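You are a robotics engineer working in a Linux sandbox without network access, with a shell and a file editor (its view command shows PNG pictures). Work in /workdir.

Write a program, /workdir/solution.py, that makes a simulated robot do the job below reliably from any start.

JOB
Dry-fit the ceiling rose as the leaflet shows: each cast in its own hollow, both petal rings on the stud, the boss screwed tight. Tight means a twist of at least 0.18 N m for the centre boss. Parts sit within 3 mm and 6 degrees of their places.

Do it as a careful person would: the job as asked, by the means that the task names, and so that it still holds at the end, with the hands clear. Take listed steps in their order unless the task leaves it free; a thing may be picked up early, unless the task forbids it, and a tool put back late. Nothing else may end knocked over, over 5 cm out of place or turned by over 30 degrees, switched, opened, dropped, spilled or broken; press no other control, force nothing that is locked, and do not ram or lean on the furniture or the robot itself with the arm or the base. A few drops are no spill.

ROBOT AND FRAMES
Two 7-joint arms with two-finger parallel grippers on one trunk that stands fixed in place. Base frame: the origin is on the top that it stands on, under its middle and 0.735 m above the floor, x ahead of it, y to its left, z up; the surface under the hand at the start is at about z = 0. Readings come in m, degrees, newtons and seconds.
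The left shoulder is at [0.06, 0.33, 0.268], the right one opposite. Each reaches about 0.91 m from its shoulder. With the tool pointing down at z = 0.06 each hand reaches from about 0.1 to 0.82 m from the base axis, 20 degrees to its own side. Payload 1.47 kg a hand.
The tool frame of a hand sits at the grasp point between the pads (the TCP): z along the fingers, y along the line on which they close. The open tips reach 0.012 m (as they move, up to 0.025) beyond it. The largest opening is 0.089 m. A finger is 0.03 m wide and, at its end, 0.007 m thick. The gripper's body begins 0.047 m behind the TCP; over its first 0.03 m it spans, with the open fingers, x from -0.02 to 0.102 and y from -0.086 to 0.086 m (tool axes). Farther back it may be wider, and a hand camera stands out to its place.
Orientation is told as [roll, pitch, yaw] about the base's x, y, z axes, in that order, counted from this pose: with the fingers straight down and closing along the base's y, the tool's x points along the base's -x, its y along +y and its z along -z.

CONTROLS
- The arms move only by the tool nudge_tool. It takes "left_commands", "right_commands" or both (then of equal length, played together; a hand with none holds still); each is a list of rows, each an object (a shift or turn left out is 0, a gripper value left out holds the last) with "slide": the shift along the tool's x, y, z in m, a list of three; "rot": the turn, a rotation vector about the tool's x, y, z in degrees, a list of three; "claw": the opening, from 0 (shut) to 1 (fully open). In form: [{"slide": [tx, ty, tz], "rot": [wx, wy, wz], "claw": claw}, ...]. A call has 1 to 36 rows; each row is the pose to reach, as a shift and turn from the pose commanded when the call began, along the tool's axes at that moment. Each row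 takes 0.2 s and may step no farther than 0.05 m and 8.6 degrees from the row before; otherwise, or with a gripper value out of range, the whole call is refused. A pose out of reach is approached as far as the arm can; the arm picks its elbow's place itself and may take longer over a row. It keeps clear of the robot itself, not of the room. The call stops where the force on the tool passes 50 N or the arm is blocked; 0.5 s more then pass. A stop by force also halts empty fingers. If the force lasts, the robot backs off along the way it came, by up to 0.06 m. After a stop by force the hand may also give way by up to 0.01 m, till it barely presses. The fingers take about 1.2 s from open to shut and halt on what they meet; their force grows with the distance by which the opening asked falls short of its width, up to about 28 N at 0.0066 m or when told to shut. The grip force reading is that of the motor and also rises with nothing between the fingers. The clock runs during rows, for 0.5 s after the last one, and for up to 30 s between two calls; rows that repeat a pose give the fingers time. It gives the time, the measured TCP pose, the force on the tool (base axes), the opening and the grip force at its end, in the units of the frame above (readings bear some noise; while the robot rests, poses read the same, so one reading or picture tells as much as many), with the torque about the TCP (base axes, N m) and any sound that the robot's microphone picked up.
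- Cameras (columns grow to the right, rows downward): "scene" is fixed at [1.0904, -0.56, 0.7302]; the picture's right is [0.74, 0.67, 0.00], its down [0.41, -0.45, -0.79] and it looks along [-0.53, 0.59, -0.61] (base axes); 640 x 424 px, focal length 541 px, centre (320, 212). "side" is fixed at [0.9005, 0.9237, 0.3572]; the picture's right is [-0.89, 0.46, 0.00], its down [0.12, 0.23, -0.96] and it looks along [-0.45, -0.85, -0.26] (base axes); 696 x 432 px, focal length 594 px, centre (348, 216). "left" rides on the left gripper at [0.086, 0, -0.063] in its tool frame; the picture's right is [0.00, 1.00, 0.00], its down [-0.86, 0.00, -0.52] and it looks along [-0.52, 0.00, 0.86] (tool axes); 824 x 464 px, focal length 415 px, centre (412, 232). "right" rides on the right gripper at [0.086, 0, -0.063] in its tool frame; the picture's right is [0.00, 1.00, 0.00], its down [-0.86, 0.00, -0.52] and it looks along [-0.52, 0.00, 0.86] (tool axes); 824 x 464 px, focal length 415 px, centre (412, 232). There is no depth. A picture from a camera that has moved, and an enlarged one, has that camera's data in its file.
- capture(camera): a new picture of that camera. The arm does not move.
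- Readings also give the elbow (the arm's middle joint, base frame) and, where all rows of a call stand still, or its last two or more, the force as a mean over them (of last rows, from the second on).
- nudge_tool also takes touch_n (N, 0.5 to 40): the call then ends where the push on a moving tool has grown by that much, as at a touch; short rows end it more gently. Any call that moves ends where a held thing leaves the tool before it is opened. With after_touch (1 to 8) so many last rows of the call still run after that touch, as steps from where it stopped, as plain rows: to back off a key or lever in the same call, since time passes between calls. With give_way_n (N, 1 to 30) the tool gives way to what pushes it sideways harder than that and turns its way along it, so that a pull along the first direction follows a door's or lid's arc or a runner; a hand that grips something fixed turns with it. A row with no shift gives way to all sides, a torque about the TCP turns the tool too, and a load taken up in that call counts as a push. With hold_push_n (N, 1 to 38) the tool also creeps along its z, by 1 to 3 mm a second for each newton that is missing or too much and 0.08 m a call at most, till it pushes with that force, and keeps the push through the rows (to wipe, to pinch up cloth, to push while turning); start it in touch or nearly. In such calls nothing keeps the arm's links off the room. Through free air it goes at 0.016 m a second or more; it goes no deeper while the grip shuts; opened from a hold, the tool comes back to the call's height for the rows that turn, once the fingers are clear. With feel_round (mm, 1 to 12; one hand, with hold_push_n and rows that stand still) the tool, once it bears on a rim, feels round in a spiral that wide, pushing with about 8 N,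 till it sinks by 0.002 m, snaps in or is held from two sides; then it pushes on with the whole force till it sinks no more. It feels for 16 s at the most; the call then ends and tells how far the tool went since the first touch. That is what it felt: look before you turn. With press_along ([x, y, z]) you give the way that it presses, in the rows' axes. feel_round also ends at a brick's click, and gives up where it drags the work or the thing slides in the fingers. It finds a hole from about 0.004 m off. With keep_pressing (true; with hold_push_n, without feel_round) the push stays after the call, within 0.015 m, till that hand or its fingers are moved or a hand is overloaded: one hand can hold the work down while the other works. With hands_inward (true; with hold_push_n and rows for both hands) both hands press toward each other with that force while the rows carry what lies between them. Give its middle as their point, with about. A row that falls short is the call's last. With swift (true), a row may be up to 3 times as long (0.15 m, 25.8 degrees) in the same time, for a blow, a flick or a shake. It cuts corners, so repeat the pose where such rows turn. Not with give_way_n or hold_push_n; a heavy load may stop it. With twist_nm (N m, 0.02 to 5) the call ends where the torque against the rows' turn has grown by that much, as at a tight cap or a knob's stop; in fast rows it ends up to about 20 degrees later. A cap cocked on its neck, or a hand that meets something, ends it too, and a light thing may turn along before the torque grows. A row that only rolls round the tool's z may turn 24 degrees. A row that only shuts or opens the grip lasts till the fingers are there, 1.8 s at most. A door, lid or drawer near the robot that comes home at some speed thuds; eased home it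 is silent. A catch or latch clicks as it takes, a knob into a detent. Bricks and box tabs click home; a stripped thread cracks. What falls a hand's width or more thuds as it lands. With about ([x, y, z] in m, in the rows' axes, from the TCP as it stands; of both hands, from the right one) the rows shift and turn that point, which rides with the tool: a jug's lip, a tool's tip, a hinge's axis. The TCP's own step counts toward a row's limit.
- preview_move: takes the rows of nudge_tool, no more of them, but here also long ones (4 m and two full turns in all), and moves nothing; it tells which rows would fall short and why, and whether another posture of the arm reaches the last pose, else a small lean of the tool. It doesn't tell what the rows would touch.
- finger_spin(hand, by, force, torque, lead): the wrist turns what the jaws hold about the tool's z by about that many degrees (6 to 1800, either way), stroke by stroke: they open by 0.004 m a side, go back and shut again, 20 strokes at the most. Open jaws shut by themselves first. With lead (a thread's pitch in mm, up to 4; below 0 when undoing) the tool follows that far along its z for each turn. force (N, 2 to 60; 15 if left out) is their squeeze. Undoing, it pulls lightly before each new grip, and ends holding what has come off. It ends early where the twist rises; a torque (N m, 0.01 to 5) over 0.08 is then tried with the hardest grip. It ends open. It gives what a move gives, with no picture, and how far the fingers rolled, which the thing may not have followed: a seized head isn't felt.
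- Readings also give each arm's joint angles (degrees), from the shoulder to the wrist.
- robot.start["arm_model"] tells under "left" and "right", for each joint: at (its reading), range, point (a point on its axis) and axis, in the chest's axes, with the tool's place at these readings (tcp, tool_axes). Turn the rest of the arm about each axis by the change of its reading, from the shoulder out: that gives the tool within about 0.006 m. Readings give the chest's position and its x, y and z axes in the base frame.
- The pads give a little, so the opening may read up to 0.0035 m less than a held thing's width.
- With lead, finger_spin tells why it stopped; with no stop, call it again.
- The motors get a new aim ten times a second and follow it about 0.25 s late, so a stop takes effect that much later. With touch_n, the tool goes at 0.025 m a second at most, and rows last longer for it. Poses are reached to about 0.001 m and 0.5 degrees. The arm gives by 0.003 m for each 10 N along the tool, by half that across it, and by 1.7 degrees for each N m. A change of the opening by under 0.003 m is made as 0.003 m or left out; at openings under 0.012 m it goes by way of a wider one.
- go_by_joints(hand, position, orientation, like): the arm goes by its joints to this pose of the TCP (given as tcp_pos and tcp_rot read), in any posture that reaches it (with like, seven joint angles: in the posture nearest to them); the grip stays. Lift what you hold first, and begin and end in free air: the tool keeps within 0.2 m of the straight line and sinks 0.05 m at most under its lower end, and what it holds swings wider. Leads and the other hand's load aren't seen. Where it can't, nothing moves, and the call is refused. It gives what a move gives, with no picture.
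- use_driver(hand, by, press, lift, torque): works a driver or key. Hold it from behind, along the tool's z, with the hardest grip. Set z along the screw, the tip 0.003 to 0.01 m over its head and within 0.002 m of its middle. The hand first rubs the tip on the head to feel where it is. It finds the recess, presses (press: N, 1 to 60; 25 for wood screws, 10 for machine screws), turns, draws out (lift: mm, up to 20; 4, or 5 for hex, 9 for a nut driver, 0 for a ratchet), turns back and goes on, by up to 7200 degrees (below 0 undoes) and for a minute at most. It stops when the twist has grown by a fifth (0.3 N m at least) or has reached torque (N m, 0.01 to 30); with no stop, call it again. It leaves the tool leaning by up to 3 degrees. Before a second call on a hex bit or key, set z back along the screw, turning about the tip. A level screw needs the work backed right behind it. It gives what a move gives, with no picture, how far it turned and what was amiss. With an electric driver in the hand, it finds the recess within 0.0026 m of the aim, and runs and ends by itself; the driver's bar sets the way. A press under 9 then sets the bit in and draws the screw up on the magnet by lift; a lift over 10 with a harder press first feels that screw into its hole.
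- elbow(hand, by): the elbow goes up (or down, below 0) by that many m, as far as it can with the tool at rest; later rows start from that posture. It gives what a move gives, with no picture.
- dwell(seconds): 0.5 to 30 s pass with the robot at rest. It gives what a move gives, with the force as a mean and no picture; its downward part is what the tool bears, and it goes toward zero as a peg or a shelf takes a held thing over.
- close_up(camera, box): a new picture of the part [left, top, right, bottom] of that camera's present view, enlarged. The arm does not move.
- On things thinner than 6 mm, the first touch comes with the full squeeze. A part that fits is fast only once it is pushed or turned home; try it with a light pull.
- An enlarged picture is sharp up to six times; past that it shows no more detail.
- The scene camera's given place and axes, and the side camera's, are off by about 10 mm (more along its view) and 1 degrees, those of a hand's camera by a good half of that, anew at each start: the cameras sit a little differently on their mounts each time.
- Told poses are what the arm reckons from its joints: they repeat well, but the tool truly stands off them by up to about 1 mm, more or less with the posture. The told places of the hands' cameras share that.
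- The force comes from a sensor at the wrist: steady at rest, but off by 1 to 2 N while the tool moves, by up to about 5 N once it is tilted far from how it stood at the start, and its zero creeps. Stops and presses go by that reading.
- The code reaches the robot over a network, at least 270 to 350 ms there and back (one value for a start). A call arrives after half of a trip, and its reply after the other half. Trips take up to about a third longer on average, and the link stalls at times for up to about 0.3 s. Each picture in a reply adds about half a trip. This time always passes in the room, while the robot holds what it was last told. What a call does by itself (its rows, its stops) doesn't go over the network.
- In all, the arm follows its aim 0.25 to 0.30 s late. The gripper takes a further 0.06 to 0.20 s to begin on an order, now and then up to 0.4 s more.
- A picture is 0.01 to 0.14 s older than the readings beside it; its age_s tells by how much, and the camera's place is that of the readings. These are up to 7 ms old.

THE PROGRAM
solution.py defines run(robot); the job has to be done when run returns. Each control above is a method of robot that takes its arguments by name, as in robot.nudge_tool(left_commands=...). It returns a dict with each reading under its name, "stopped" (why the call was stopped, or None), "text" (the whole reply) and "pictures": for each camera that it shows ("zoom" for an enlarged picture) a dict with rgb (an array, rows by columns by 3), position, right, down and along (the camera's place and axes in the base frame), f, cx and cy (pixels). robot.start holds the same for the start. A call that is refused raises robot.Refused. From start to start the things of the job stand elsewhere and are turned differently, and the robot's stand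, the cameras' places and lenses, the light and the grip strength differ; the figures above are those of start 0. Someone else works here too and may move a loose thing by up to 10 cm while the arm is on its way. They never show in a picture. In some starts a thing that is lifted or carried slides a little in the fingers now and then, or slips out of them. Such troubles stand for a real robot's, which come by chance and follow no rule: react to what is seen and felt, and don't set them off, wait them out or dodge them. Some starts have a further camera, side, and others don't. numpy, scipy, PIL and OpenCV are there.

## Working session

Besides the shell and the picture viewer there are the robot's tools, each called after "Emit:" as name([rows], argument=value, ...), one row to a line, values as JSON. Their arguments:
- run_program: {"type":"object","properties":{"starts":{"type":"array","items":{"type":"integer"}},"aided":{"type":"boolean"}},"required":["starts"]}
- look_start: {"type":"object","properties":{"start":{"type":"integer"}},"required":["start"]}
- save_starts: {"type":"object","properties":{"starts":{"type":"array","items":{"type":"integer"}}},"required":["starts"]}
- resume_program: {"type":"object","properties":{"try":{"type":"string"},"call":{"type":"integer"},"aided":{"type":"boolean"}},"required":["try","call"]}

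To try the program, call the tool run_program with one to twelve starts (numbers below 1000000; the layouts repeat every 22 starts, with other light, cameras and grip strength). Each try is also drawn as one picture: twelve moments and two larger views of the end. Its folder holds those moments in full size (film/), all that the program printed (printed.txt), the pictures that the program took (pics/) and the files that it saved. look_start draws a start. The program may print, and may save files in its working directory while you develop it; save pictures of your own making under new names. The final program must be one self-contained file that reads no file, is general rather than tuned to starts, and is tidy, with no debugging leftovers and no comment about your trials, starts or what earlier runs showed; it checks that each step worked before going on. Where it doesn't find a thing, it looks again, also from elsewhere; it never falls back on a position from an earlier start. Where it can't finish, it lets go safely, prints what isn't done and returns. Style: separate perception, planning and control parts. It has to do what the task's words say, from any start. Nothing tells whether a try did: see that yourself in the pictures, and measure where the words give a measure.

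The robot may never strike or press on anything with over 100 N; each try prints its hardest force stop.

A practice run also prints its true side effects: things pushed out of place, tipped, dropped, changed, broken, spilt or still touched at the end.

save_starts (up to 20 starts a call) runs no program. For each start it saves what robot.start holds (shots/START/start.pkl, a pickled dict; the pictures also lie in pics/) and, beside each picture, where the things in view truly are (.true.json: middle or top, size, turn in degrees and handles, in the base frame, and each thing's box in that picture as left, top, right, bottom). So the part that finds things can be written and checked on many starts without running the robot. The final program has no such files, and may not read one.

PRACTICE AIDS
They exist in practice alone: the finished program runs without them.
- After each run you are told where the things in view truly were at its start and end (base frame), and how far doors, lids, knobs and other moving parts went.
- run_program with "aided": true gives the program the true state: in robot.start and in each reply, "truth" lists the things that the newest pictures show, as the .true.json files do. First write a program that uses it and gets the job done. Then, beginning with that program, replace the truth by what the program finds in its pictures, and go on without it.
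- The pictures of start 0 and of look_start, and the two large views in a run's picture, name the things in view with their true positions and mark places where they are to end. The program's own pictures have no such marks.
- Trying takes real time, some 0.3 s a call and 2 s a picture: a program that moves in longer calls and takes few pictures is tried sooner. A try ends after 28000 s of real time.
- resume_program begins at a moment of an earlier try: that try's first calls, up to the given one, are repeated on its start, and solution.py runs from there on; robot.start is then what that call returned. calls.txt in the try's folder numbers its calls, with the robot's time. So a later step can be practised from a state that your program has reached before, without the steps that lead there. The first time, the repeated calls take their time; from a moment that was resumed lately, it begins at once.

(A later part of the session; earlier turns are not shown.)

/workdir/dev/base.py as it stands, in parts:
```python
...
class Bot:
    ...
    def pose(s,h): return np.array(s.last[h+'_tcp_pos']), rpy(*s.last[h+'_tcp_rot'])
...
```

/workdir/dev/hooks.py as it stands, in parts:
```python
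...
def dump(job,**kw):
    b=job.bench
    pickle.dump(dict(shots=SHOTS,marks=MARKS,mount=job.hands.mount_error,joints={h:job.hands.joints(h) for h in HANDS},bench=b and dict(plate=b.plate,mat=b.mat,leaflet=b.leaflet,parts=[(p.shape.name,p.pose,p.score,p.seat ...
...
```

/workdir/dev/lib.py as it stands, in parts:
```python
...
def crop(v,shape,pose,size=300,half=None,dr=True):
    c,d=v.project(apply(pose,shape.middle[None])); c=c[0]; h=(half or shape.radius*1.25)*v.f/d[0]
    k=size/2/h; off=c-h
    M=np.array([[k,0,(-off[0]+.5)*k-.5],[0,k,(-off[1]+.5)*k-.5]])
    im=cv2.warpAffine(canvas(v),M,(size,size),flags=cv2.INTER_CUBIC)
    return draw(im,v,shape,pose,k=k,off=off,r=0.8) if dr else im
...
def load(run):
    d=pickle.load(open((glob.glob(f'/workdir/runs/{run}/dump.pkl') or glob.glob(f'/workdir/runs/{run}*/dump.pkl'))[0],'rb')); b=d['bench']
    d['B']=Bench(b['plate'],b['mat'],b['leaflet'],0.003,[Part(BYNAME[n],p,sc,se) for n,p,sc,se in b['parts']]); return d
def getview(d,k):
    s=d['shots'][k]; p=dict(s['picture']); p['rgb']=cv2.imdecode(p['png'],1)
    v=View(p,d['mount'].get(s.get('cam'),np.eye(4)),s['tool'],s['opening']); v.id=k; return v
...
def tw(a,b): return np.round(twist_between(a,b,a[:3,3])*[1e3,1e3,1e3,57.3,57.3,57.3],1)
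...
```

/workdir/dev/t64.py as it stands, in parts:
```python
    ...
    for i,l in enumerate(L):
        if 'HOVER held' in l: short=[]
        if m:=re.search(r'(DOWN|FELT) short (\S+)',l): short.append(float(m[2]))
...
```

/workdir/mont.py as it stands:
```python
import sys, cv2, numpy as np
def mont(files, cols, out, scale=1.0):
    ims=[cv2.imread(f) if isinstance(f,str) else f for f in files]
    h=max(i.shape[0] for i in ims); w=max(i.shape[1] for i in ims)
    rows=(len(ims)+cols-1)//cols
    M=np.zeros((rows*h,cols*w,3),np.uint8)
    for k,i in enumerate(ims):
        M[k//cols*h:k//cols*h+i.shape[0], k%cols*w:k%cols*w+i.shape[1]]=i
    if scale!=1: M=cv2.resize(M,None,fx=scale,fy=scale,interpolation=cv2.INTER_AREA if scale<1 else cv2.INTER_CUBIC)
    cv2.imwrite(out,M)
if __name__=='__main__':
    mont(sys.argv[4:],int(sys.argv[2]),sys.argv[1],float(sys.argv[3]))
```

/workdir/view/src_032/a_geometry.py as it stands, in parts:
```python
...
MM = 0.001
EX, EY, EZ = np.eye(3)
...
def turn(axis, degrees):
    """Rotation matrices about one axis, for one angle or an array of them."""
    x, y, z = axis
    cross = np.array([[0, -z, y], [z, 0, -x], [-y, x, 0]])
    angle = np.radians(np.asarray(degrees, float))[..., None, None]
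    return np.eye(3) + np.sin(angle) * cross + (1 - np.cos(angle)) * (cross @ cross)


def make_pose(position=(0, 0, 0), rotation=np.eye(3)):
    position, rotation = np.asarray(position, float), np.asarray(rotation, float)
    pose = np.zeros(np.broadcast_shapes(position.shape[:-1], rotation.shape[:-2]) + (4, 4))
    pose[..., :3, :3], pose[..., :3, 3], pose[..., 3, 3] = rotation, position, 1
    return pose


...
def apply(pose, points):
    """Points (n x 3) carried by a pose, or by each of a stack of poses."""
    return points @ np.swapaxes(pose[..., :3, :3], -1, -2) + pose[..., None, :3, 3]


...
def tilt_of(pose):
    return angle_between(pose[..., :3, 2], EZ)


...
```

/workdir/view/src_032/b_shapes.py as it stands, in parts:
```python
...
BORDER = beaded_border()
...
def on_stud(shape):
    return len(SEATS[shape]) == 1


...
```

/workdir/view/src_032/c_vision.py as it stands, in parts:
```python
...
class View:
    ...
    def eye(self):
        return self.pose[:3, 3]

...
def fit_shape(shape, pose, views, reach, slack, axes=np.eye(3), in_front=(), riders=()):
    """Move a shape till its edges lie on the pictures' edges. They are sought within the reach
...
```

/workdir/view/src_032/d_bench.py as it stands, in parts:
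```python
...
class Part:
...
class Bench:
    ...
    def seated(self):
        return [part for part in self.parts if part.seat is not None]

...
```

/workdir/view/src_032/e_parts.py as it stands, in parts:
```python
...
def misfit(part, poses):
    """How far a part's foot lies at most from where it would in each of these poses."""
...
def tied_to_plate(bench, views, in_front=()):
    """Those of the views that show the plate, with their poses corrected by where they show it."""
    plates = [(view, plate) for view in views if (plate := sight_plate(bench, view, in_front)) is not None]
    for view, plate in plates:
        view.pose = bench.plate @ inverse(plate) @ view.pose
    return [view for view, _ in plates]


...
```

```bash
cd /workdir && sed -i "s/if 'HOVER held' in l: short=\[\]/if ' PLAN ' in l: short=[]/" dev/t64.py && python dev/t64.py '0[23]*' && python - <<'E'
import pickle,numpy as np
R=pickle.load(open('/workdir/view/placements.pkl','rb'))
for r in R:
    if len(r[4])>1 or r[4][0]>0.8: print(r[:7],r[7][-28:])
E
./lg 031_start34 'plate fit\|BETWEEN\|CHECK\|SEEN\|TRUE\|SPIN\|STRAY' 200 | sed -n 1,40p
```

```text
broad leaf 124 good 123 short pct [-1.4  -0.49 -0.1   0.1   0.3   0.58  0.9   3.3 ] felt 24
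    ('031_start34', 43, 'broad leaf', 0, [4.8, 4.3, 3.5, 2.7], 0.035, 6, '[ 1.1 -0.   0.   0.   0.   0.1] sc 0.53 n 62 misfit 1.2')
slim leaf 115 good 115 short pct [-0.8  -0.3  -0.1   0.1   0.2   0.4   0.73  1.7 ] felt 15
flower 103 good 103 short pct [-1.   -0.4  -0.1   0.1   0.3   0.6   1.81  2.7 ] felt 12
beaded border 97 good 96 short pct [-0.9  -0.7  -0.3  -0.1   0.4   0.6   1.15  3.2 ] felt 20
    ('033_start44', 86, 'beaded border', 3, [1.1], 0.033, 5, '[ 0.8 -0.7 -0.   0.1 -0.2  0.5] sc 0.79 n 147 misfit 1.5')
('029_start11', 39, 'broad leaf', 1, [4.6, 0.2], 0.031, 0) 0.6] sc 0.72 n 87 misfit 0.7
('029_start14', 39, 'broad leaf', 3, [4.2, 0.8], 0.031, 0) 0.2] sc 0.79 n 94 misfit 0.6
('029_start14', 43, 'broad leaf', 0, [4.0, -0.2], 0.031, 0) 0.9] sc 0.67 n 80 misfit 0.8
('029_start19', 34, 'broad leaf', 3, [0.9], 0.031, 0) 0.2] sc 0.80 n 89 misfit 0.7
('029_start19', 38, 'broad leaf', 0, [4.9, 3.0, 0.3], 0.031, 0) 0.7] sc 0.75 n 90 misfit 0.8
('029_start21', 44, 'broad leaf', 0, [3.0, 1.7], 0.031, 0) 0.2] sc 0.77 n 93 misfit 0.5
('029_start21', 67, 'flower', 3, [5.3, -0.0], 0.031, 0) 0.6] sc 0.75 n 42 misfit 0.9
('029_start21', 78, 'flower', 0, [2.8, 2.7, 2.7, 2.7], 0.031, 0) 0.1] sc 0.71 n 38 misfit 1.2
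('029_start21', 82, 'flower', 1, [4.8, 3.0, 2.8, 2.5], 0.031, 0) 0. ] sc 0.84 n 30 misfit 0.8
('029_start21', 106, 'beaded border', 0, [6.8, 6.3, 0.9], 0.031, 0) .2] sc 0.79 n 144 misfit 1.1
('029_start6', 54, 'slim leaf', 0, [4.8, 0.1], 0.031, 0) 0.3] sc 0.78 n 69 misfit 0.9
('029_start6', 65, 'slim leaf', 2, [5.4, 0.3], 0.031, 0) 0.3] sc 0.78 n 65 misfit 1.0
('029_start6', 77, 'slim leaf', 3, [5.0, -0.1], 0.031, 0) 0.2] sc 0.85 n 67 misfit 1.0
('029_start6', 109, 'beaded border', 0, [7.4, 7.3, 7.3, 1.5], 0.031, 0) .1] sc 0.94 n 114 misfit 0.7
('029_start6', 120, 'beaded border', 1, [5.2, -0.1], 0.031, 0) .3] sc 0.87 n 156 misfit 0.4
('029_start6', 128, 'beaded border', 2, [6.1, 6.0, 0.3], 0.031, 0) .1] sc 0.90 n 161 misfit 0.7
('030_start23', 54, 'broad leaf', 3, [2.7, -1.1], 0.031, 0) 0.8] sc 0.85 n 95 misfit 1.3
('030_start23', 97, 'slim leaf', 3, [1.4], 0.031, 0) 0.1] sc 0.78 n 59 misfit 0.1
('030_start23', 121, 'slim leaf', 2, [0.9], 0.031, 0) 0.3] sc 0.74 n 64 misfit 1.1
('030_start25', 44, 'broad leaf', 3, [1.1], 0.031, 0) 0.2] sc 0.65 n 80 misfit 1.5
('030_start25', 56, 'slim leaf', 0, [5.2, 0.3], 0.031, 0) 0. ] sc 0.78 n 66 misfit 1.0
('030_start29', 57, 'broad leaf', 3, [0.9], 0.031, 0) 0.3] sc 0.77 n 91 misfit 1.0
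('030_start29', 78, 'slim leaf', 0, [4.1, -0.8], 0.031, 0) 0.8] sc 0.81 n 68 misfit 1.0
('030_start32', 61, 'broad leaf', 3, [4.1, 4.3, 4.2, 3.3], 0.031, 0) 0.3] sc 0.70 n 82 misfit 0.9
('031_start22', 78, 'slim leaf', 2, [4.5, 0.0], 0.031, 0) 0.4] sc 0.73 n 57 misfit 0.7
('031_start22', 86, 'flower', 3, [5.8, 0.9], 0.031, 0) 0.1] sc 0.82 n 43 misfit 1.2
('031_start22', 204, 'flower', 0, [0.9], 0.031, 0) 0. ] sc 0.88 n 31 misfit 0.9
('031_start24', 60, 'flower', 2, [5.5, 0.2], 0.031, 0) 0. ] sc 0.68 n 37 misfit 1.0
('031_start24', 85, 'beaded border', 2, [1.1], 0.031, 0) . ] sc 0.83 n 160 misfit 0.5
('031_start27', 101, 'flower', 1, [7.1, 2.4, 2.5, 2.5], 0.031, 0) 0.2] sc 0.73 n 38 misfit 1.2
('031_start27', 140, 'flower', 0, [4.6, -0.3], 0.031, 0) 0.1] sc 0.83 n 45 misfit 1.1
('031_start27', 152, 'beaded border', 0, [0.9], 0.031, 0) .3] sc 0.93 n 116 misfit 0.8
('031_start27', 156, 'beaded border', 3, [4.5, -0.4], 0.031, 0) .3] sc 0.89 n 158 misfit 1.1
('031_start28', 32, 'broad leaf', 2, [5.5, 0.2], 0.031, 0) 1.6] sc 0.63 n 78 misfit 1.6
('031_start28', 40, 'broad leaf', 3, [4.7, 0.7], 0.031, 0) 0.6] sc 0.70 n 84 misfit 1.0
('031_start28', 69, 'slim leaf', 2, [6.0, 0.4], 0.031, 0) 0.2] sc 0.74 n 62 misfit 1.5
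('031_start30', 26, 'broad leaf', 2, [4.8, 0.0], 0.031, 0) 0. ] sc 0.80 n 95 misfit 1.1
('031_start30', 46, 'slim leaf', 2, [5.9, 1.1], 0.031, 0) 0.3] sc 0.76 n 60 misfit 0.8
('031_start33', 30, 'broad leaf', 0, [4.5, 0.3], 0.031, 0) 0.6] sc 0.76 n 91 misfit 1.1
('031_start33', 68, 'slim leaf', 3, [5.0, 0.2], 0.031, 0) 0.3] sc 0.77 n 65 misfit 1.1
('031_start34', 38, 'broad leaf', 3, [4.2, -0.1], 0.031, 0) 0.1] sc 0.81 n 98 misfit 0.6
('031_start34', 43, 'broad leaf', 0, [4.8, 4.3, 3.5, 2.7], 0.035, 6) 0.1] sc 0.53 n 62 misfit 1.2
('031_start34', 80, 'flower', 1, [1.9], 0.031, 0) 0.5] sc 0.81 n 44 misfit 0.8
('031_start34', 169, 'broad leaf', 0, [1.2], 0.031, 0) 0.6] sc 0.73 n 87 misfit 0.7
('031_start35', 68, 'flower', 3, [4.7, 0.0], 0.031, 0) 0. ] sc 0.76 n 40 misfit 0.9
('031_start35', 92, 'beaded border', 0, [6.4, 0.5], 0.031, 0) .1] sc 0.88 n 149 misfit 0.6
('033_start36', 40, 'broad leaf', 0, [2.6, 2.0, -0.9], 0.031, 0) 0.1] sc 0.77 n 92 misfit 0.7
('033_start36', 44, 'slim leaf', 1, [4.6, -0.2], 0.031, 0) 1. ] sc 0.66 n 62 misfit 0.9
('033_start36', 48, 'slim leaf', 3, [5.2, -0.0], 0.031, 0) 0.6] sc 0.79 n 62 misfit 1.1
('033_start36', 80, 'beaded border', 2, [5.5, 0.1], 0.031, 0) .3] sc 0.78 n 157 misfit 1.3
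('033_start36', 84, 'beaded border', 0, [1.3], 0.031, 0) .1] sc 0.78 n 161 misfit 0.9
('033_start36', 88, 'beaded border', 1, [4.8, 4.5, 3.1, 0.4], 0.031, 0) .2] sc 0.84 n 175 misfit 0.6
('033_start38', 52, 'slim leaf', 0, [5.0, -0.2], 0.031, 0) 0.2] sc 0.82 n 73 misfit 0.9
('033_start38', 60, 'flower', 1, [4.4, -0.4], 0.031, 0) 0.4] sc 0.69 n 38 misfit 1.0
('033_start38', 94, 'beaded border', 3, [5.5, 0.4], 0.031, 0) .2] sc 0.74 n 123 misfit 0.7
('033_start41', 28, 'broad leaf', 2, [0.9], 0.031, 0) 0. ] sc 0.78 n 93 misfit 0.9
('033_start41', 32, 'broad leaf', 3, [5.1, 0.5], 0.031, 0) 0.5] sc 0.76 n 91 misfit 1.0
('033_start41', 36, 'broad leaf', 0, [5.3, 0.1], 0.031, 0) 0.8] sc 0.71 n 84 misfit 1.2
('033_start41', 77, 'flower', 0, [4.8, -0.2], 0.031, 0) 0.2] sc 0.69 n 37 misfit 0.6
('033_start41', 89, 'beaded border', 3, [4.4, 0.2], 0.031, 0) .2] sc 0.80 n 154 misfit 1.0
('033_start41', 93, 'beaded border', 1, [5.9, 1.4], 0.031, 0) . ] sc 0.77 n 131 misfit 0.7
('033_start41', 97, 'beaded border', 0, [5.4, 3.0, 0.3], 0.031, 0) .3] sc 0.76 n 150 misfit 1.1
('033_start42', 83, 'beaded border', 2, [4.7, -0.6], 0.031, 0) .1] sc 0.86 n 161 misfit 0.4
('033_start44', 47, 'slim leaf', 0, [0.9], 0.031, 0) 2.2] sc 0.74 n 62 misfit 1.5
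('033_start44', 78, 'flower', 1, [2.0, 2.0, 2.0, 1.9], 0.031, 0) 0.6] sc 0.73 n 39 misfit 0.7
('033_start44', 82, 'flower', 0, [1.9], 0.031, 0) 0. ] sc 0.88 n 31 misfit 0.9
('033_start44', 86, 'beaded border', 3, [1.1], 0.033, 5) .5] sc 0.79 n 147 misfit 1.5
('033_start46', 30, 'broad leaf', 0, [5.2, 0.1], 0.031, 0) 0.1] sc 0.80 n 95 misfit 0.9
('033_start46', 34, 'broad leaf', 3, [4.7, 3.0, 0.0], 0.031, 0) 0.4] sc 0.79 n 94 misfit 1.0
('033_start50', 70, 'flower', 3, [1.0], 0.031, 0) 0.2] sc 0.74 n 37 misfit 0.4
('033_start50', 90, 'beaded border', 3, [5.3, -0.0], 0.031, 0) .1] sc 0.84 n 154 misfit 0.5
('033_start50', 106, 'beaded border', 2, [4.2, -0.5], 0.031, 0) .2] sc 0.84 n 155 misfit 1.0
('033_start52', 31, 'broad leaf', 3, [4.5, 0.0], 0.031, 0) 0.2] sc 0.81 n 97 misfit 0.8
('033_start52', 77, 'flower', 0, [4.4, -0.3], 0.031, 0) 0.1] sc 0.80 n 44 misfit 1.0
('033_start52', 94, 'beaded border', 1, [5.9, 5.9, 0.2], 0.031, 0) .3] sc 0.85 n 155 misfit 1.5
('033_start55', 30, 'broad leaf', 1, [5.4, 2.0], 0.031, 0) 1.7] sc 0.71 n 85 misfit 1.4
('033_start55', 42, 'slim leaf', 1, [4.8, 0.1], 0.031, 0) 2.2] sc 0.73 n 61 misfit 1.3
('033_start55', 46, 'slim leaf', 2, [1.7], 0.031, 0) 0.1] sc 0.78 n 65 misfit 0.7
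('033_start55', 50, 'slim leaf', 3, [5.3, 0.3], 0.031, 0) 0.2] sc 0.73 n 61 misfit 0.9
('033_start55', 94, 'beaded border', 2, [4.1, -0.5], 0.031, 0) .2] sc 0.87 n 164 misfit 0.5
('033_start56', 33, 'broad leaf', 3, [4.4, -0.1], 0.031, 0) 0.7] sc 0.75 n 90 misfit 1.1
('033_start56', 37, 'broad leaf', 0, [5.0, 0.2], 0.031, 0) 0.1] sc 0.74 n 88 misfit 0.6
('033_start56', 79, 'beaded border', 3, [6.2, 2.5, 0.5], 0.031, 0) .1] sc 0.82 n 149 misfit 1.2
('033_start57', 28, 'broad leaf', 2, [4.9, 0.8], 0.031, 0) 0.1] sc 0.73 n 88 misfit 0.9
('033_start57', 32, 'broad leaf', 3, [3.8, -0.4], 0.031, 0) 0.7] sc 0.73 n 87 misfit 1.1
('033_start57', 52, 'slim leaf', 2, [5.1, 0.4], 0.031, 0) 0.2] sc 0.70 n 59 misfit 0.6
('033_start57', 72, 'beaded border', 3, [6.0, 5.8, 5.4, 3.2], 0.031, 0) .7] sc 0.88 n 168 misfit 1.8
('033_start57', 84, 'beaded border', 0, [7.0, 1.8], 0.031, 0) .1] sc 0.75 n 138 misfit 0.4
[ 162] SURVEY 19 19 [([0.67, 0.28], 0.12), ([0.91, 0.21], 0.23), ([0.1, -0.34], 0.16)]
[ 163] PLAN broad leaf [0.6001 0.1632 0.019 ] tilt 0 sc 0.70 left tilts 0 0 seat 1 open 0.058
[ 174] PLAN broad leaf [0.5996 0.1635 0.019 ] tilt 0 sc 0.84 left tilts 0 0 seat 1 open 0.058
[ 182] HOVER plate [ 0.5  0.4  0.1 -0.  -0.1  0. ] held [ 1.3 -0.1 -0.1  0.1 -0.  -0.6] 0.77
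[ 186] DOWN short -0.4 lateral [-0.0427 -0.2793]
[ 188] HOME broad leaf 1 False [-0.1 -0.2  0.3  0.3 -0.  -0.2] sc 0.76 n 90 misfit 0.5
[ 188] PLAN broad leaf [0.6    0.2382 0.019 ] tilt 0 sc 0.70 left tilts 0 0 seat 2 open 0.058
[ 191] PLAN broad leaf [0.5998 0.2386 0.019 ] tilt 0 sc 0.84 left tilts 0 0 seat 2 open 0.058
[ 200] HOVER plate [-0.3  0.4  0.1 -0.1  0.1  0. ] held [ 0.7  0.1 -0.1 -0.2 -0.2 -0.8] 0.73
[ 203] DOWN short -0.1 lateral [0.256  0.2868]
[ 206] HOME broad leaf 2 False [ 0.1 -0.6  0.2  0.1  0.1 -0.4] sc 0.76 n 91 misfit 0.8
[ 206] PLAN broad leaf [0.4904 0.2394 0.019 ] tilt 0 sc 0.66 left tilts 0 0 seat 3 open 0.058
[ 208] PLAN broad leaf [0.49   0.2388 0.019 ] tilt 0 sc 0.84 left tilts 0 0 seat 3 open 0.058
[ 216] CHAOS drop broad leaf [0.5347 0.0897 0.0995] r 0.158
[ 216] HITCH Hitch('the broad leaf slipped out of the fingers')
[ 221] SEARCH broad leaf 1
[ 228] REVIEW broad leaf 0 False [-1.4  1.  -0.   0.   0.   2.9] sc 0.11 n 52 misfit 3.2
[ 228] REVIEW broad leaf 3 False [ 1.   1.7  0.   0.  -0.   2.5] sc 0.11 n 50 misfit 3.2
[ 233] REVIEW broad leaf 1 True [ 0.  -0.1  0.3  0.3  0.  -0.2] sc 0.85 n 259 misfit 0.5
[ 233] REVIEW broad leaf 2 True [-0.1 -0.6  0.4 -0.   0.3 -0. ] sc 0.88 n 257 misfit 0.9
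[ 235] PLAN broad leaf [0.4885 0.1625 0.019 ] tilt 0 sc 0.65 left tilts 0 0 seat 3 open 0.058
[ 240] PLAN broad leaf [0.4895 0.1637 0.019 ] tilt 0 sc 0.84 left tilts 0 0 seat 3 open 0.058
[ 250] HOVER plate [-1.  -0.5 -0.2 -0.2  0.  -0. ] held [ 0.5 -1.2 -0.   0.5 -0.  -0.4] 0.78
[ 253] DOWN short 4.2 lateral [-0.3236 -0.0613]
[ 257] FELT short -0.1 lateral [0.0895 0.403 ]
[ 260] HOME broad leaf 3 False [ 0.5 -0.1  0.3  0.   0.1  0.1] sc 0.81 n 98 misfit 0.6
[ 260] PLAN broad leaf [0.5121 0.1155 0.03  ] tilt 20 sc 0.51 left tilts 20 0 seat 0 open 0.058
[ 263] PLAN broad leaf [0.5114 0.1146 0.0286] tilt 21 sc 0.50 left tilts 21 0 seat 0 open 0.058
[ 265] PLAN broad leaf [0.5117 0.1143 0.029 ] tilt 21 sc 0.50 left tilts 21 0 seat 0 open 0.058
[ 273] HOVER plate [ 0.6 -0.3 -0.1 -0.2  0.   0. ] held [ 0.3  0.9 -0.  -0.2 -0.1 -3.7] 0.54
[ 275] DOWN short 4.8 lateral [0.3025 0.2105]
[ 280] FELT short 4.3 lateral [0.6949 0.0864]
[ 284] FELT short 3.5 lateral [0.5937 0.0921]
[ 288] FELT short 2.7 lateral [0.1931 0.1157]
[ 290] HOME broad leaf 0 False [ 1.1 -0.   0.   0.   0.   0.1] sc 0.53 n 62 misfit 1.2
[ 290] PLAN slim leaf [0.6    0.3009 0.0192] tilt 0 sc 0.72 left tilts 0 0 seat 1 open 0.037
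[ 293] PLAN slim leaf [0.6    0.3006 0.0192] tilt 0 sc 0.84 left tilts 0 0 seat 1 open 0.037
[ 300] HOVER plate [ 0.4  0.5  0.1 -0.1 -0.1 -0. ] held [ 0.7  0.9 -0.   0.2  0.  -1.3] 0.80
[ 303] DOWN short 0.0 lateral [-0.1467 -0.2445]
[ 306] HOME slim leaf 1 False [0.3 0.6 0.1 0.1 0.  0. ] sc 0.80 n 71 misfit 0.6
```

```bash
cd /workdir && cat src/c_vision.py
```

```text
# ======================================================================================
# Perception: pictures, and fitting a shape to them
# ======================================================================================

FULL_OPENING = 0.0887
CAMERA_IN_TOOL = make_pose((0.086, 0, -0.063), turn(EY, -31.17) @ turn(EZ, 90))


def fingertip(opening):
    """How far the fingertips reach beyond the TCP; they swing on links as they close."""
    open_angle = np.radians(40.15)
    angle = np.arcsin(np.sin(open_angle) - (FULL_OPENING - opening) / 0.11)
    return 0.0124 + 0.055 * (np.cos(angle) - np.cos(open_angle))


def finger_boxes(opening):
    """The fingers and their links as boxes (low and high corner) in the tool frame."""
    tip, half = fingertip(opening), opening / 2
    one = np.array([[(-0.015, half, tip - 0.010), (0.015, half + 0.007, tip)],
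                    [(-0.015, half, tip - 0.042), (0.015, half + 0.013, tip - 0.010)],
                    [(-0.020, half, -0.070), (0.020, half + 0.034, tip - 0.040)]])
    other = one * (1, -1, 1)
    other[:, :, 1] = other[:, ::-1, 1]
    return np.vstack([one, other])


class View:
    """One picture, with the camera's pose and, for a hand's camera, the fingers in the way."""

    def __init__(self, picture, mount_error=np.eye(4), tool=None, opening=FULL_OPENING):
        axes = Rotation.from_matrix(np.c_[picture["right"], picture["down"], picture["along"]])
        self.told = make_pose(picture["position"], axes.as_matrix())
        self.pose = self.told @ mount_error
        self.f, self.centre = picture["f"], np.array([picture["cx"], picture["cy"]]) - 0.5
        self.levels = [cv2.GaussianBlur(np.asarray(picture["rgb"], np.float32), (0, 0), 0.7)]
        self.size = np.array(self.levels[0].shape[1::-1])
        self.tool, self.opening = tool, opening

    @property
    def eye(self):
        return self.pose[:3, 3]

    def project(self, points):
        """Pixels and depths of points."""
        local = (points - self.eye) @ self.pose[:3, :3]
        depth = np.maximum(local[..., 2], 1e-3)
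        return local[..., :2] / depth[..., None] * self.f + self.centre, depth

    def rays(self, pixels):
        flat = (np.asarray(pixels, float) - self.centre) / self.f
        return flat @ self.pose[:3, :2].T + self.pose[:3, 2]

    def on_level(self, pixels, z):
        rays = self.rays(pixels)
        return self.eye + rays * ((z - self.eye[2]) / np.minimum(rays[..., 2], -1e-3))[..., None]

    def colours(self, pixels, level=0):
        """Colours at an (n x m x 2) array of pixels, from a picture halved so many times."""
        while len(self.levels) <= level:
            self.levels.append(cv2.pyrDown(self.levels[-1]))
        where = (pixels / 2 ** level).clip(-9, 9999).astype(np.float32)
        return cv2.remap(self.levels[level], where, None, cv2.INTER_LINEAR, borderMode=cv2.BORDER_REPLICATE)

    def frames(self, pixels, margin=2):
        return np.all((pixels > margin) & (pixels < self.size - 1 - margin), -1)

    def shows(self, points):
        """Which points lie in the picture and not behind the hand's own fingers."""
        seen = self.frames(self.project(points)[0])
        if self.tool is not None:
            seen &= ~behind_fingers(apply(inverse(self.tool), self.eye[None])[0],
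                                    apply(inverse(self.tool), points), self.opening)
        return seen

    def cover(self, parts):
        """A mask of the pixels that these parts take up, with a rim to spare."""
        mask = np.zeros(self.size[::-1], np.uint8)
        for part in parts:
            pixels, depth = self.project(apply(part.pose, part.shape.skin))
            for pixel, radius in zip(pixels[depth > 0.03], 4.5 * MM * self.f / depth[depth > 0.03]):
                cv2.circle(mask, np.round(pixel).astype(int), int(radius), 1, -1)
        return mask


def behind_fingers(eye, points, opening):
    """Whether the sight lines from an eye to points (tool frame) pass through a finger."""
    boxes = finger_boxes(opening + 2 * MM) + np.array([[-1, 0, -1], [1, 0, 1]]) * 2 * MM
    crossing = (boxes - eye) / (points - eye + 1e-9)[..., None, None, :]
    enters, leaves = crossing.min(-2).max(-1), crossing.max(-2).min(-1)
    return np.any((enters < leaves) & (enters < 1), -1)


def tinted(colours, tint):
    """One channel: by the tint's weights, or without one the whiteness."""
    return colours.min(-1) if tint is None else colours @ tint


@dataclass
class Sightings:
    """Where a picture shows a shape's edges, across their expected places."""
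    points: np.ndarray
    across: np.ndarray
    offset: np.ndarray
    pixel: np.ndarray
    strength: np.ndarray
    weight: np.ndarray
    sure: np.ndarray


def sight_edges(view, shape, pose, reach, mask, trust=1.0):
    """Look for each edge point of the shape within a reach of where the pose puts it."""
    edges = shape.edges(pose, view.eye)
    points = apply(pose, edges.points)
    pixels, depth = view.project(points)
    k = np.flatnonzero(view.shows(points))
    k = k[mask[tuple(np.round(pixels[k]).astype(int).T[::-1])] == 0]
    if len(k) < 5:
        return None
    points, pixels, depth, contrast = points[k], pixels[k], depth[k], edges.contrast[k]
    run = view.project(points + 1e-4 * edges.tangents[k] @ pose[:3, :3].T)[0] - pixels
    length = np.linalg.norm(run, axis=1) * depth / view.f / 1e-4
    left = unit(run[:, ::-1] * (1, -1))

    span = np.maximum(reach * view.f / depth, 1.5)
    level = int(np.clip(np.ceil(np.log2(np.median(span) / 6)), 0, 4))
    stride = 2 ** level / 2
    count = int(np.ceil(np.median(span) / stride)) + 3
    steps = np.arange(-count, count + 1) * stride
    colours = view.colours(pixels[:, None] + steps[:, None] * left[:, None], level)
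    values = tinted(colours, shape.tint)
    sure = np.abs(contrast) > 0.3
    rise = np.where(sure[:, None], (values[:, 4:] - values[:, :-4]) * np.sign(contrast)[:, None],
                    np.linalg.norm(colours[:, 4:] - colours[:, :-4], axis=-1))
    rise /= np.maximum(values[:, 4:], values[:, :-4]).clip(0) + 15
    steps = steps[2:-2]
    peaks = (rise[:, 1:-1] >= rise[:, :-2]) & (rise[:, 1:-1] > rise[:, 2:])
    merit = peaks * rise[:, 1:-1].clip(0) * np.exp(-0.5 * (steps[1:-1] / span[:, None]) ** 2)
    best, rows = merit.argmax(1) + 1, np.arange(len(k))
    before, peak, after = (rise[rows, best + shift] for shift in (-1, 0, 1))
    offset = steps[best] + stride * (0.5 * (before - after) / np.minimum(before - 2 * peak + after, -1e-6)).clip(-1, 1)
    strength = np.where(merit.max(1) > 0, (peak / 0.22).clip(0, 1), 0)

    flat = (pixels - view.centre) / view.f
    across = np.c_[left, -np.sum(left * flat, 1)] @ view.pose[:3, :3].T
    weight = trust * edges.trust[k] * length * np.where(sure, 1, 0.3)
    return Sightings(points, across, offset * depth / view.f, depth / view.f, strength, weight, sure)


@dataclass
class Fit:
    pose: np.ndarray
    score: float = 0.0
    count: float = 0.0
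    information: np.ndarray = None


def twist_between(start, end, pivot):
    """The shift of the pivot and the turn (radians) that lead from one pose to the other."""
    motion = end @ inverse(start)
    return np.r_[apply(motion, pivot[None])[0] - pivot, rotation_vector(motion[:3, :3])]


def fit_shape(shape, pose, views, reach, slack, axes=np.eye(3), in_front=(), riders=()):
    """Move a shape till its edges lie on the pictures' edges. They are sought within the reach
    at first, then ever closer. Slack tells by how many millimetres and degrees the given pose
    may be off along and about the axes. Riders are parts that sit on the shape with a little play.
    The score is the share of the edges that were found."""
    start = pose
    sigma = np.r_[np.array(slack[:3]) * MM, np.radians(slack[3:])]
    stiffness = np.kron(np.eye(2), axes.T) / sigma[:, None]
    prior = stiffness.T @ stiffness
    hidden = [view.cover(in_front) for view in views]
    pieces = [(view, shape, np.eye(4), mask | view.cover(riders), 1) for view, mask in zip(views, hidden)]
    pieces += [(view, rider.shape, inverse(pose) @ rider.pose, mask, 0.12) for view, mask in zip(views, hidden)
               for rider in riders if view.shows(rider.middle[None])[0]]
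    finest = (0.7 if len(views) == 1 else 1.2) * MM
    reaches = [*np.geomspace(reach, finest, 2 + int(2 * np.log2(reach / finest))), finest]
    for reach in reaches:
        found = [sight_edges(view, piece, pose @ place, reach, mask, trust) for view, piece, place, mask, trust in pieces]
        found = [vars(sightings).values() for sightings in found if sightings is not None]
        if not found:
            return Fit(pose)
        seen = Sightings(*map(np.concatenate, zip(*found)))
        pivot = apply(pose, shape.middle[None])[0]
        slope = np.c_[seen.across, np.cross(seen.points - pivot, seen.across)]
        noise = np.hypot(0.5 * seen.pixel, 0.35 * reach)
        drift = twist_between(start, pose, pivot)
        miss = seen.offset
        for width in (3, 1.5, 1, 1):
            weight = seen.weight * seen.strength ** 2 / (noise ** 2 + (miss / width) ** 2) / 2
            weight /= 1 + (miss / noise / width / 2) ** 2
            information = slope.T @ (slope * weight[:, None])
            twist = np.linalg.solve(information + prior, slope.T @ (weight * seen.offset) - prior @ drift)
            miss = seen.offset - slope @ twist
        pose = twisted(pose, twist, pivot)
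    met = seen.strength * np.exp(-0.5 * (miss / np.hypot(0.7 * seen.pixel, 0.5 * finest)) ** 2)
    share = seen.weight * np.where(seen.sure, 1, 0.3)
    return Fit(pose, share @ met / (share.sum() + 1), seen.weight @ met, information)
```

```bash
cd /workdir && cat > dev/t65.py <<'E'
exec(open('/workdir/dev/lib.py').read())
log=lambda *a:None
d=load('033_start44'); B=d['B']
P=[p for p in B.parts if p.shape is BORDER and p.seat==3][0]
V=tied_to_plate(B,[getview(d,k) for k in (113,114,115)])
f=fit_shape(BORDER,P.pose,V,4*MM,(3,3,3,4,4,3)); print(tw(P.pose,f.pose),f.score,tilt_of(f.pose))
f=fit_shape(BORDER,f.pose,V,4*MM,(3,3,3,4,4,3)); print(tw(P.pose,f.pose),f.score,tilt_of(f.pose))
foot=BORDER.corners[BORDER.corners[:,2]==0]; print(np.round(1000*(apply(f.pose,foot)-apply(P.pose,foot))[[0,8,16,17,25,33]],1))
v=getview(d,86)
ims=[crop(x,BORDER,P.pose,520,dr=False) for x in [v]+V]
cv2.imwrite('/workdir/view/t65.png',np.vstack([np.hstack(ims[:2]),np.hstack(ims[2:])]))
E
python dev/t65.py
```

```text
[ 1.9 -0.4  2.1  0.8 -2.5  0.3] 0.9128975670082856 2.5991640186850633
[ 1.9 -0.4  2.1  0.8 -2.5  0.3] 0.9125875569963898 2.61180999955049
[[ 1.9 -0.8 -1. ]
 [ 2.  -0.4  2. ]
 [ 1.8 -0.1  5.6]
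 [ 1.7 -0.1  5.4]
 [ 1.9 -0.4  2.2]
 [ 1.8 -0.8 -0.4]]
```

View /workdir/view/t65.png

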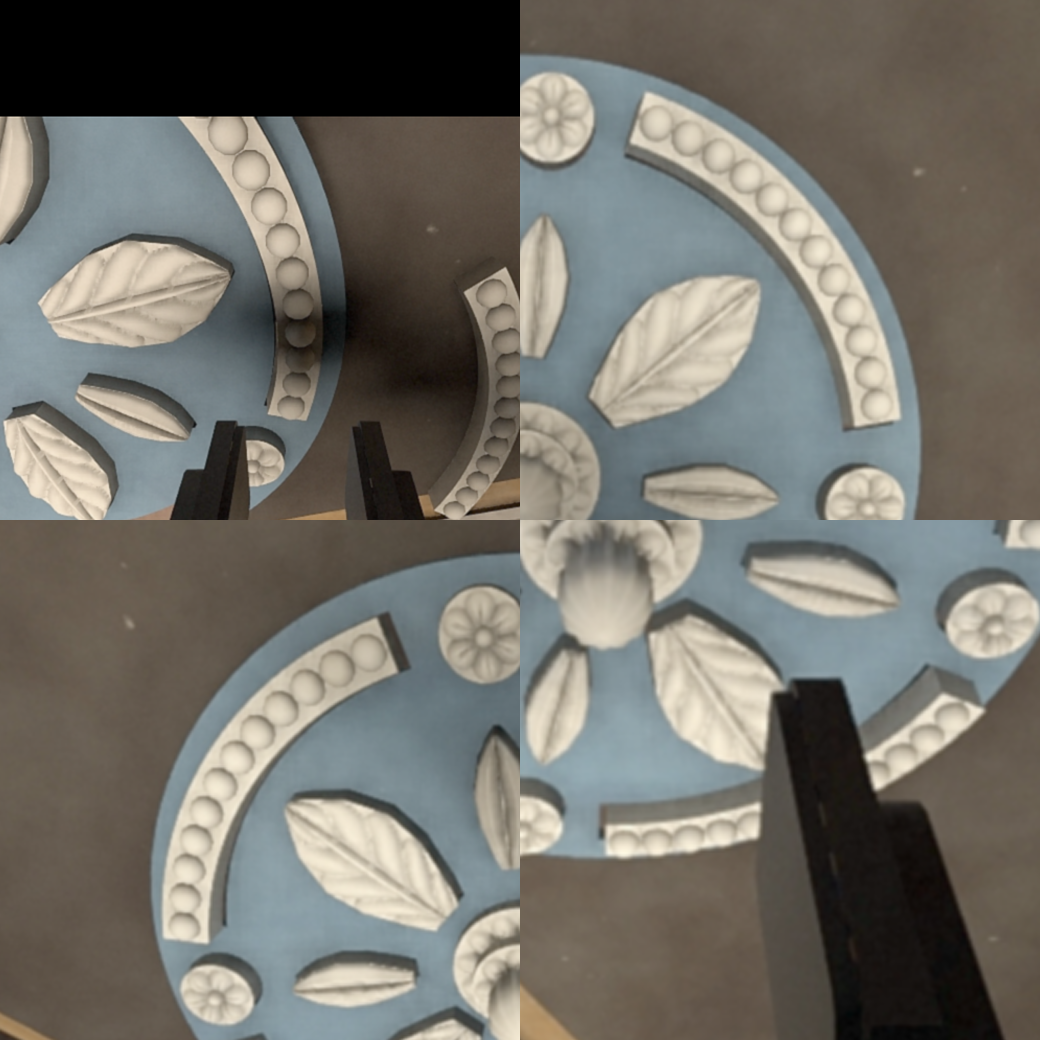

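```bash
cd /workdir && cat src/d_bench.py | sed -n 1,110p; cat > dev/t66.py <<'E'
# free-tilt fits of seated casts in the last review of each run
exec(open('/workdir/dev/lib.py').read())
import os,re
log=lambda *a:None
out=[]
for f in sorted(glob.glob('/workdir/runs/%s/dump.pkl'%sys.argv[1])):
    run=f.split('/')[-2]; d=load(run); B=d['B']
    if len(B.seated())<19: continue
    n=len(d['shots']); V=tied_to_plate(B,[getview(d,k) for k in range(n-3,n)])
    for P in B.seated():
        if on_stud(P.shape): continue
        above=[o for o in B.seated() if o.pose[2,3]>P.pose[2,3]+MM]
        a=fit_shape(P.shape,P.pose,V,3*MM,(3,3,.3,.3,.3,5),in_front=above)
        b=fit_shape(P.shape,P.pose,V,4*MM,(3,3,3,4,4,5),in_front=above)
        foot=P.shape.corners[P.shape.corners[:,2]==0]; rise=(apply(b.pose,foot)-apply(P.pose,foot))[:,2]*1000
        out.append((run,P.shape.name,P.seat,len(V),a.score,b.score,1000*misfit(Part(P.shape,a.pose),P.pose),1000*misfit(Part(P.shape,b.pose),P.pose),rise.max(),rise.min()))
pickle.dump(out,open('/workdir/view/t66.pkl','wb'))
for n in ('broad leaf','slim leaf','flower','beaded border'):
    R=[r for r in out if r[1]==n]; A=np.array([r[4:] for r in R])
    print(n,len(R)); print('  level misfit',np.percentile(A[:,2],[50,90,99,100]),'free',np.percentile(A[:,3],[50,90,99,100]),'rise',np.percentile(A[:,4],[50,90,99,100]),'gain',np.percentile(A[:,1]-A[:,0],[0,50,90,99,100]))
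    for r in sorted(R,key=lambda r:-r[8])[:4]: print('    ',r[:4],np.round(r[4:],2))
E
time python dev/t66.py '0[23]*'
```

```text
# ======================================================================================
# Perception: the plate, the mat and the leaflet
# ======================================================================================

LEAFLET_ON_FOOT = make_pose(3 * MM * EZ, turn(EY, 90 - LEAFLET_LEAN)) @ make_pose((-LEAFLET_SIZE[0] / 2, 0, 0))
PLATE_RIM = Sheet([circle(PLATE_RADIUS, 60)], PLATE.tint, 1)


@dataclass(eq=False)
class Part:
    shape: Solid
    pose: np.ndarray
    score: float = 1.0
    seat: int = None
    sighting: View = None

    @property
    def middle(self):
        return apply(self.pose, self.shape.middle[None])[0]


@dataclass
class Bench:
    """What is known of the table: where the fixtures are, to within a doubt, and the parts."""
    plate: np.ndarray
    mat: np.ndarray
    leaflet: np.ndarray
    doubt: float
    parts: list = field(default_factory=list)

    def ground(self, points, spread=0.0):
        """The height of the table, mat or plate under points, the last two grown by a spread."""
        return np.where(self.over_plate(points, spread), PLATE_TOP, np.where(self.over_mat(points, spread), MAT_TOP, 0))

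    def over_mat(self, points, spread=0.0):
        return np.all(np.abs((points - self.mat[:3, 3]) @ self.mat[:3, :2]) < MAT_SIZE / 2 + spread, -1)

    def over_plate(self, points, spread=0.0):
        return np.linalg.norm(points[..., :2] - self.plate[:2, 3], axis=-1) < PLATE_RADIUS + spread

    def move_plate(self, plate):
        motion = levelled(plate, PLATE_TOP) @ inverse(self.plate)
        self.plate = motion @ self.plate
        for part in self.parts:
            part.pose = part.pose if part.seat is None else motion @ part.pose

    def seat_pose(self, shape, seat):
        return self.plate @ SEATS[shape][seat]

    def free_seats(self, shape):
        taken = [part.seat for part in self.parts if part.shape is shape]
        return [seat for seat in range(len(SEATS[shape])) if seat not in taken]

    def loose(self, shape=None):
        return [part for part in self.parts if shape in (None, part.shape) and part.seat is None]

    def seated(self):
        return [part for part in self.parts if part.seat is not None]

    def trusted(self):
        """The seated parts, and for each free seat the best seen loose one, if it was seen well."""
        good = sorted((part for part in self.loose() if part.score > 0.5), key=lambda part: -part.score)
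        kinds = [[part for part in good if part.shape is shape][:len(self.free_seats(shape))] for shape in SEATS]
        return sum(kinds, self.seated())

    def lacks(self, shape):
        return len(self.loose(shape)) < len(self.free_seats(shape))

    def next_shape(self):
        return next((shape for shape in SEATS if self.free_seats(shape)), None)

    def others(self, part):
        return [other for other in self.parts if other is not part]


def levelled(pose, z):
    return flat_pose(pose[0, 3], pose[1, 3], z, yaw_of(pose))


def pose_grid(centre, shifts, yaws):
    """Poses shifted level from a centre pose and turned about the vertical through it."""
    x, y, yaw = (values.ravel() for values in np.meshgrid(shifts, shifts, yaws))
    return make_pose(centre[:3, 3] + np.c_[x, y, 0 * x], turn(EZ, yaw) @ centre[:3, :3])


def best_sheet_pose(sheet, views, poses, gap):
    """Of many poses, the one that puts the sheet's tint inside its outline and none outside."""
    some = slice(None, None, max(1, len(sheet.points) // 150))
    merit = np.zeros(len(poses))
    for view, batch in itertools.product(views, np.array_split(np.arange(len(poses)), 1 + len(poses) // 4000)):
        level = int(np.clip(np.log2(gap * view.f / np.linalg.norm(poses[0, :3, 3] - view.eye)) - 1, 0, 3))
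        sides = [view.project(apply(poses[batch], sheet.points[some] + side * sheet.inward[some]))[0]
                 for side in (gap, -gap)]
        inner, outer = (tinted(view.colours(pixels, level), sheet.tint).clip(0) for pixels in sides)
        step = ((inner - outer) / (np.maximum(inner, outer) + 30)).clip(-0.3, 0.5)
        merit[batch] += np.mean(step * view.frames(sides[0]) * view.frames(sides[1]), 1)
    return poses[merit.argmax()]


def search_sheet(sheet, views, poses, gap):
    pose = best_sheet_pose(sheet, views, poses, gap)
    for size in (gap, gap / 2):
        near = pose_grid(pose, np.linspace(-1.5, 1.5, 7) * size, np.linspace(-1, 1, 9) * size / (2 * MM))
        pose = best_sheet_pose(sheet, views, near, size / 2)
    return pose


def find_plate(view, guess, span, in_front=()):
broad leaf 152
  level misfit [0.8329 1.1106 2.0608 2.3629] free [1.7204 2.2735 3.2592 4.9419] rise [1.4624 2.022  2.4282 2.527 ] gain [-0.0055  0.0177  0.0382  0.0525  0.0575]
     ('026_start15', 'broad leaf', np.int64(1), 3) [0.96 0.97 0.7  2.65 2.53 0.79]
     ('033_start55', 'broad leaf', np.int64(3), 3) [ 0.82  0.87  2.36  3.42  2.49 -0.95]
     ('026_start17', 'broad leaf', np.int64(3), 3) [ 0.88  0.92  1.08  2.45  2.37 -0.25]
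     ('026_start10', 'broad leaf', np.int64(1), 3) [0.9  0.93 0.84 2.33 2.27 1.78]
slim leaf 152
  level misfit [0.721  1.1488 1.578  1.7592] free [1.9768 2.6717 3.5639 4.2068] rise [1.7062 2.3188 2.7944 2.9635] gain [-0.0037  0.0333  0.0758  0.1129  0.1162]
     ('026_start1', 'slim leaf', np.int64(2), 3) [0.78 0.9  0.47 3.04 2.96 0.11]
     ('031_start33', 'slim leaf', np.int64(3), 3) [0.87 0.91 0.98 2.94 2.82 1.29]
     ('026_start17', 'slim leaf', np.int64(2), 3) [0.73 0.83 0.61 2.85 2.77 0.29]
     ('023_start7', 'slim leaf', np.int64(2), 3) [0.83 0.91 0.64 2.69 2.63 0.59]
flower 152
  level misfit [0.6716 1.2628 1.5603 1.7179] free [1.5362 2.5197 3.3187 3.4119] rise [1.3349 2.3881 3.6378 4.1548] gain [-0.0179  0.0576  0.1176  0.1791  0.2187]
     ('033_start46', 'flower', np.int64(1), 3) [0.82 0.94 0.78 3.41 4.15 2.28]
     ('033_start56', 'flower', np.int64(1), 3) [0.78 0.9  1.21 2.88 3.78 0.22]
     ('033_start36', 'flower', np.int64(2), 3) [0.84 0.95 0.44 2.73 3.5  1.44]
     ('029_start19', 'flower', np.int64(1), 3) [0.87 0.94 0.89 2.64 3.13 1.31]
beaded border 152
  level misfit [1.0905 1.5087 1.9517 2.2329] free [2.0407 3.7203 7.3295 9.7771] rise [0.5386 1.7859 5.1758 5.5781] gain [-0.1716  0.0223  0.0574  0.1164  0.1189]
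     ('031_start33', 'beaded border', np.int64(0), 3) [ 0.75  0.86  0.95  5.95  5.58 -3.05]
     ('033_start44', 'beaded border', np.int64(3), 3) [ 0.8   0.91  2.23  5.85  5.56 -1.02]
     ('031_start33', 'beaded border', np.int64(3), 3) [ 0.78  0.84  1.36  5.01  4.8  -3.38]
     ('033_start42', 'beaded border', np.int64(3), 3) [ 0.8   0.89  0.9   5.08  4.71 -3.77]
real	0m53.973s
user	0m52.924s
sys	0m0.415s
```

```bash
cd /workdir && cat > dev/t66.py <<'E'
# pitch-only fits of seated casts in the last review of each run
exec(open('/workdir/dev/lib.py').read())
import os,re
log=lambda *a:None
out=[]
for f in sorted(glob.glob('/workdir/runs/%s/dump.pkl'%sys.argv[1])):
    run=f.split('/')[-2]; d=load(run); B=d['B']
    if len(B.seated())<19: continue
    n=len(d['shots']); V=tied_to_plate(B,[getview(d,k) for k in range(n-3,n)])
    for P in B.seated():
        if P.shape.is_round: continue
        above=[o for o in B.seated() if o.pose[2,3]>P.pose[2,3]+MM]
        a=fit_shape(P.shape,P.pose,V,3*MM,(3,3,.3,.3,.3,5),in_front=above)
        L=int(np.argmax((P.shape.high-P.shape.low)[:2])); e=np.eye(3)
        row=[]
        for s in (1,-1):
            half=(P.shape.high-P.shape.low)[L]/2
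            st=P.pose@make_pose(2.5*MM*EZ,turn(e[1-L],s*np.degrees(2.5*MM/half)))
            b=fit_shape(P.shape,st,V,3*MM,(3,3,.3,.3,.3,5),in_front=above); row.append(b.score-a.score)
        sl=[3,3,2,.3,.3,5]; sl[3+1-L]=4
        c=fit_shape(P.shape,P.pose,V,4*MM,sl,P.pose[:3,:3],in_front=above)
        out.append((run,P.shape.name,P.seat,len(V),a.score,max(row),c.score-a.score,abs(c.pose[2,L])*2000*half,1000*(c.pose[2,3]-P.pose[2,3])))
pickle.dump(out,open('/workdir/view/t66.pkl','wb'))
for n in ('broad leaf','slim leaf','beaded border'):
    R=[r for r in out if r[1]==n]; A=np.array([r[4:] for r in R])
    print(n,len(R)); print('  hyp gain',np.percentile(A[:,1],[50,90,99,100]),'end diff',np.percentile(A[:,3],[50,90,99,100]))
    for r in sorted(R,key=lambda r:-r[7])[:4]: print('    ',r[:4],np.round(r[4:],2))
    for r in sorted(R,key=lambda r:-r[5])[:3]: print('    g',r[:4],np.round(r[4:],2))
E
time python dev/t66.py '0[23]*'
```

```text
broad leaf 152
  hyp gain [-0.0709 -0.0258  0.0075  0.0333] end diff [1.6623 2.6636 3.6888 3.7717]
     ('031_start33', 'broad leaf', np.int64(3), 3) [ 0.81 -0.02  0.03  3.77  0.56]
     ('033_start42', 'broad leaf', np.int64(2), 3) [0.84 0.   0.04 3.71 0.58]
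     ('026_start15', 'broad leaf', np.int64(0), 3) [0.95 0.03 0.01 3.67 1.34]
     ('033_start55', 'broad leaf', np.int64(3), 3) [0.82 0.01 0.05 3.57 0.83]
    g ('026_start15', 'broad leaf', np.int64(0), 3) [0.95 0.03 0.01 3.67 1.34]
    g ('033_start55', 'broad leaf', np.int64(3), 3) [0.82 0.01 0.05 3.57 0.83]
    g ('026_start1', 'broad leaf', np.int64(3), 3) [0.84 0.   0.03 2.04 1.21]
slim leaf 152
  hyp gain [-0.0503 -0.0106  0.0288  0.0398] end diff [1.5066 2.3865 2.7506 3.1178]
     ('026_start12', 'slim leaf', np.int64(0), 3) [ 0.87 -0.04  0.02  3.12  0.71]
     ('026_start4', 'slim leaf', np.int64(0), 3) [0.85 0.01 0.04 2.78 1.41]
     ('026_start3', 'slim leaf', np.int64(2), 3) [0.81 0.01 0.07 2.72 1.35]
     ('026_start4', 'slim leaf', np.int64(2), 3) [ 0.82 -0.01  0.04  2.6   1.47]
    g ('023_start7', 'slim leaf', np.int64(3), 3) [0.85 0.04 0.06 1.38 1.68]
    g ('026_start1', 'slim leaf', np.int64(2), 3) [0.78 0.03 0.09 2.39 1.64]
    g ('026_start17', 'slim leaf', np.int64(2), 3) [0.73 0.03 0.1  2.54 1.57]
beaded border 152
  hyp gain [-0.0752 -0.0308 -0.0039  0.1122] end diff [ 0.5094  2.212   5.9427 15.5599]
     ('026_start15', 'beaded border', np.int64(3), 3) [ 0.93 -0.3  -0.24 15.56 10.62]
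     ('033_start44', 'beaded border', np.int64(3), 3) [0.8  0.11 0.11 6.62 2.25]
     ('026_start13', 'beaded border', np.int64(1), 3) [ 0.87 -0.16  0.03  5.3   1.97]
     ('026_start17', 'beaded border', np.int64(1), 3) [ 0.83 -0.09 -0.01  3.91  1.52]
    g ('033_start44', 'beaded border', np.int64(3), 3) [0.8  0.11 0.11 6.62 2.25]
    g ('026_start12', 'beaded border', np.int64(0), 3) [ 0.97 -0.    0.01  1.46  0.97]
    g ('026_start4', 'beaded border', np.int64(0), 3) [ 0.96 -0.    0.01  2.22  0.98]
real	1m13.929s
user	1m11.829s
sys	0m0.506s
```

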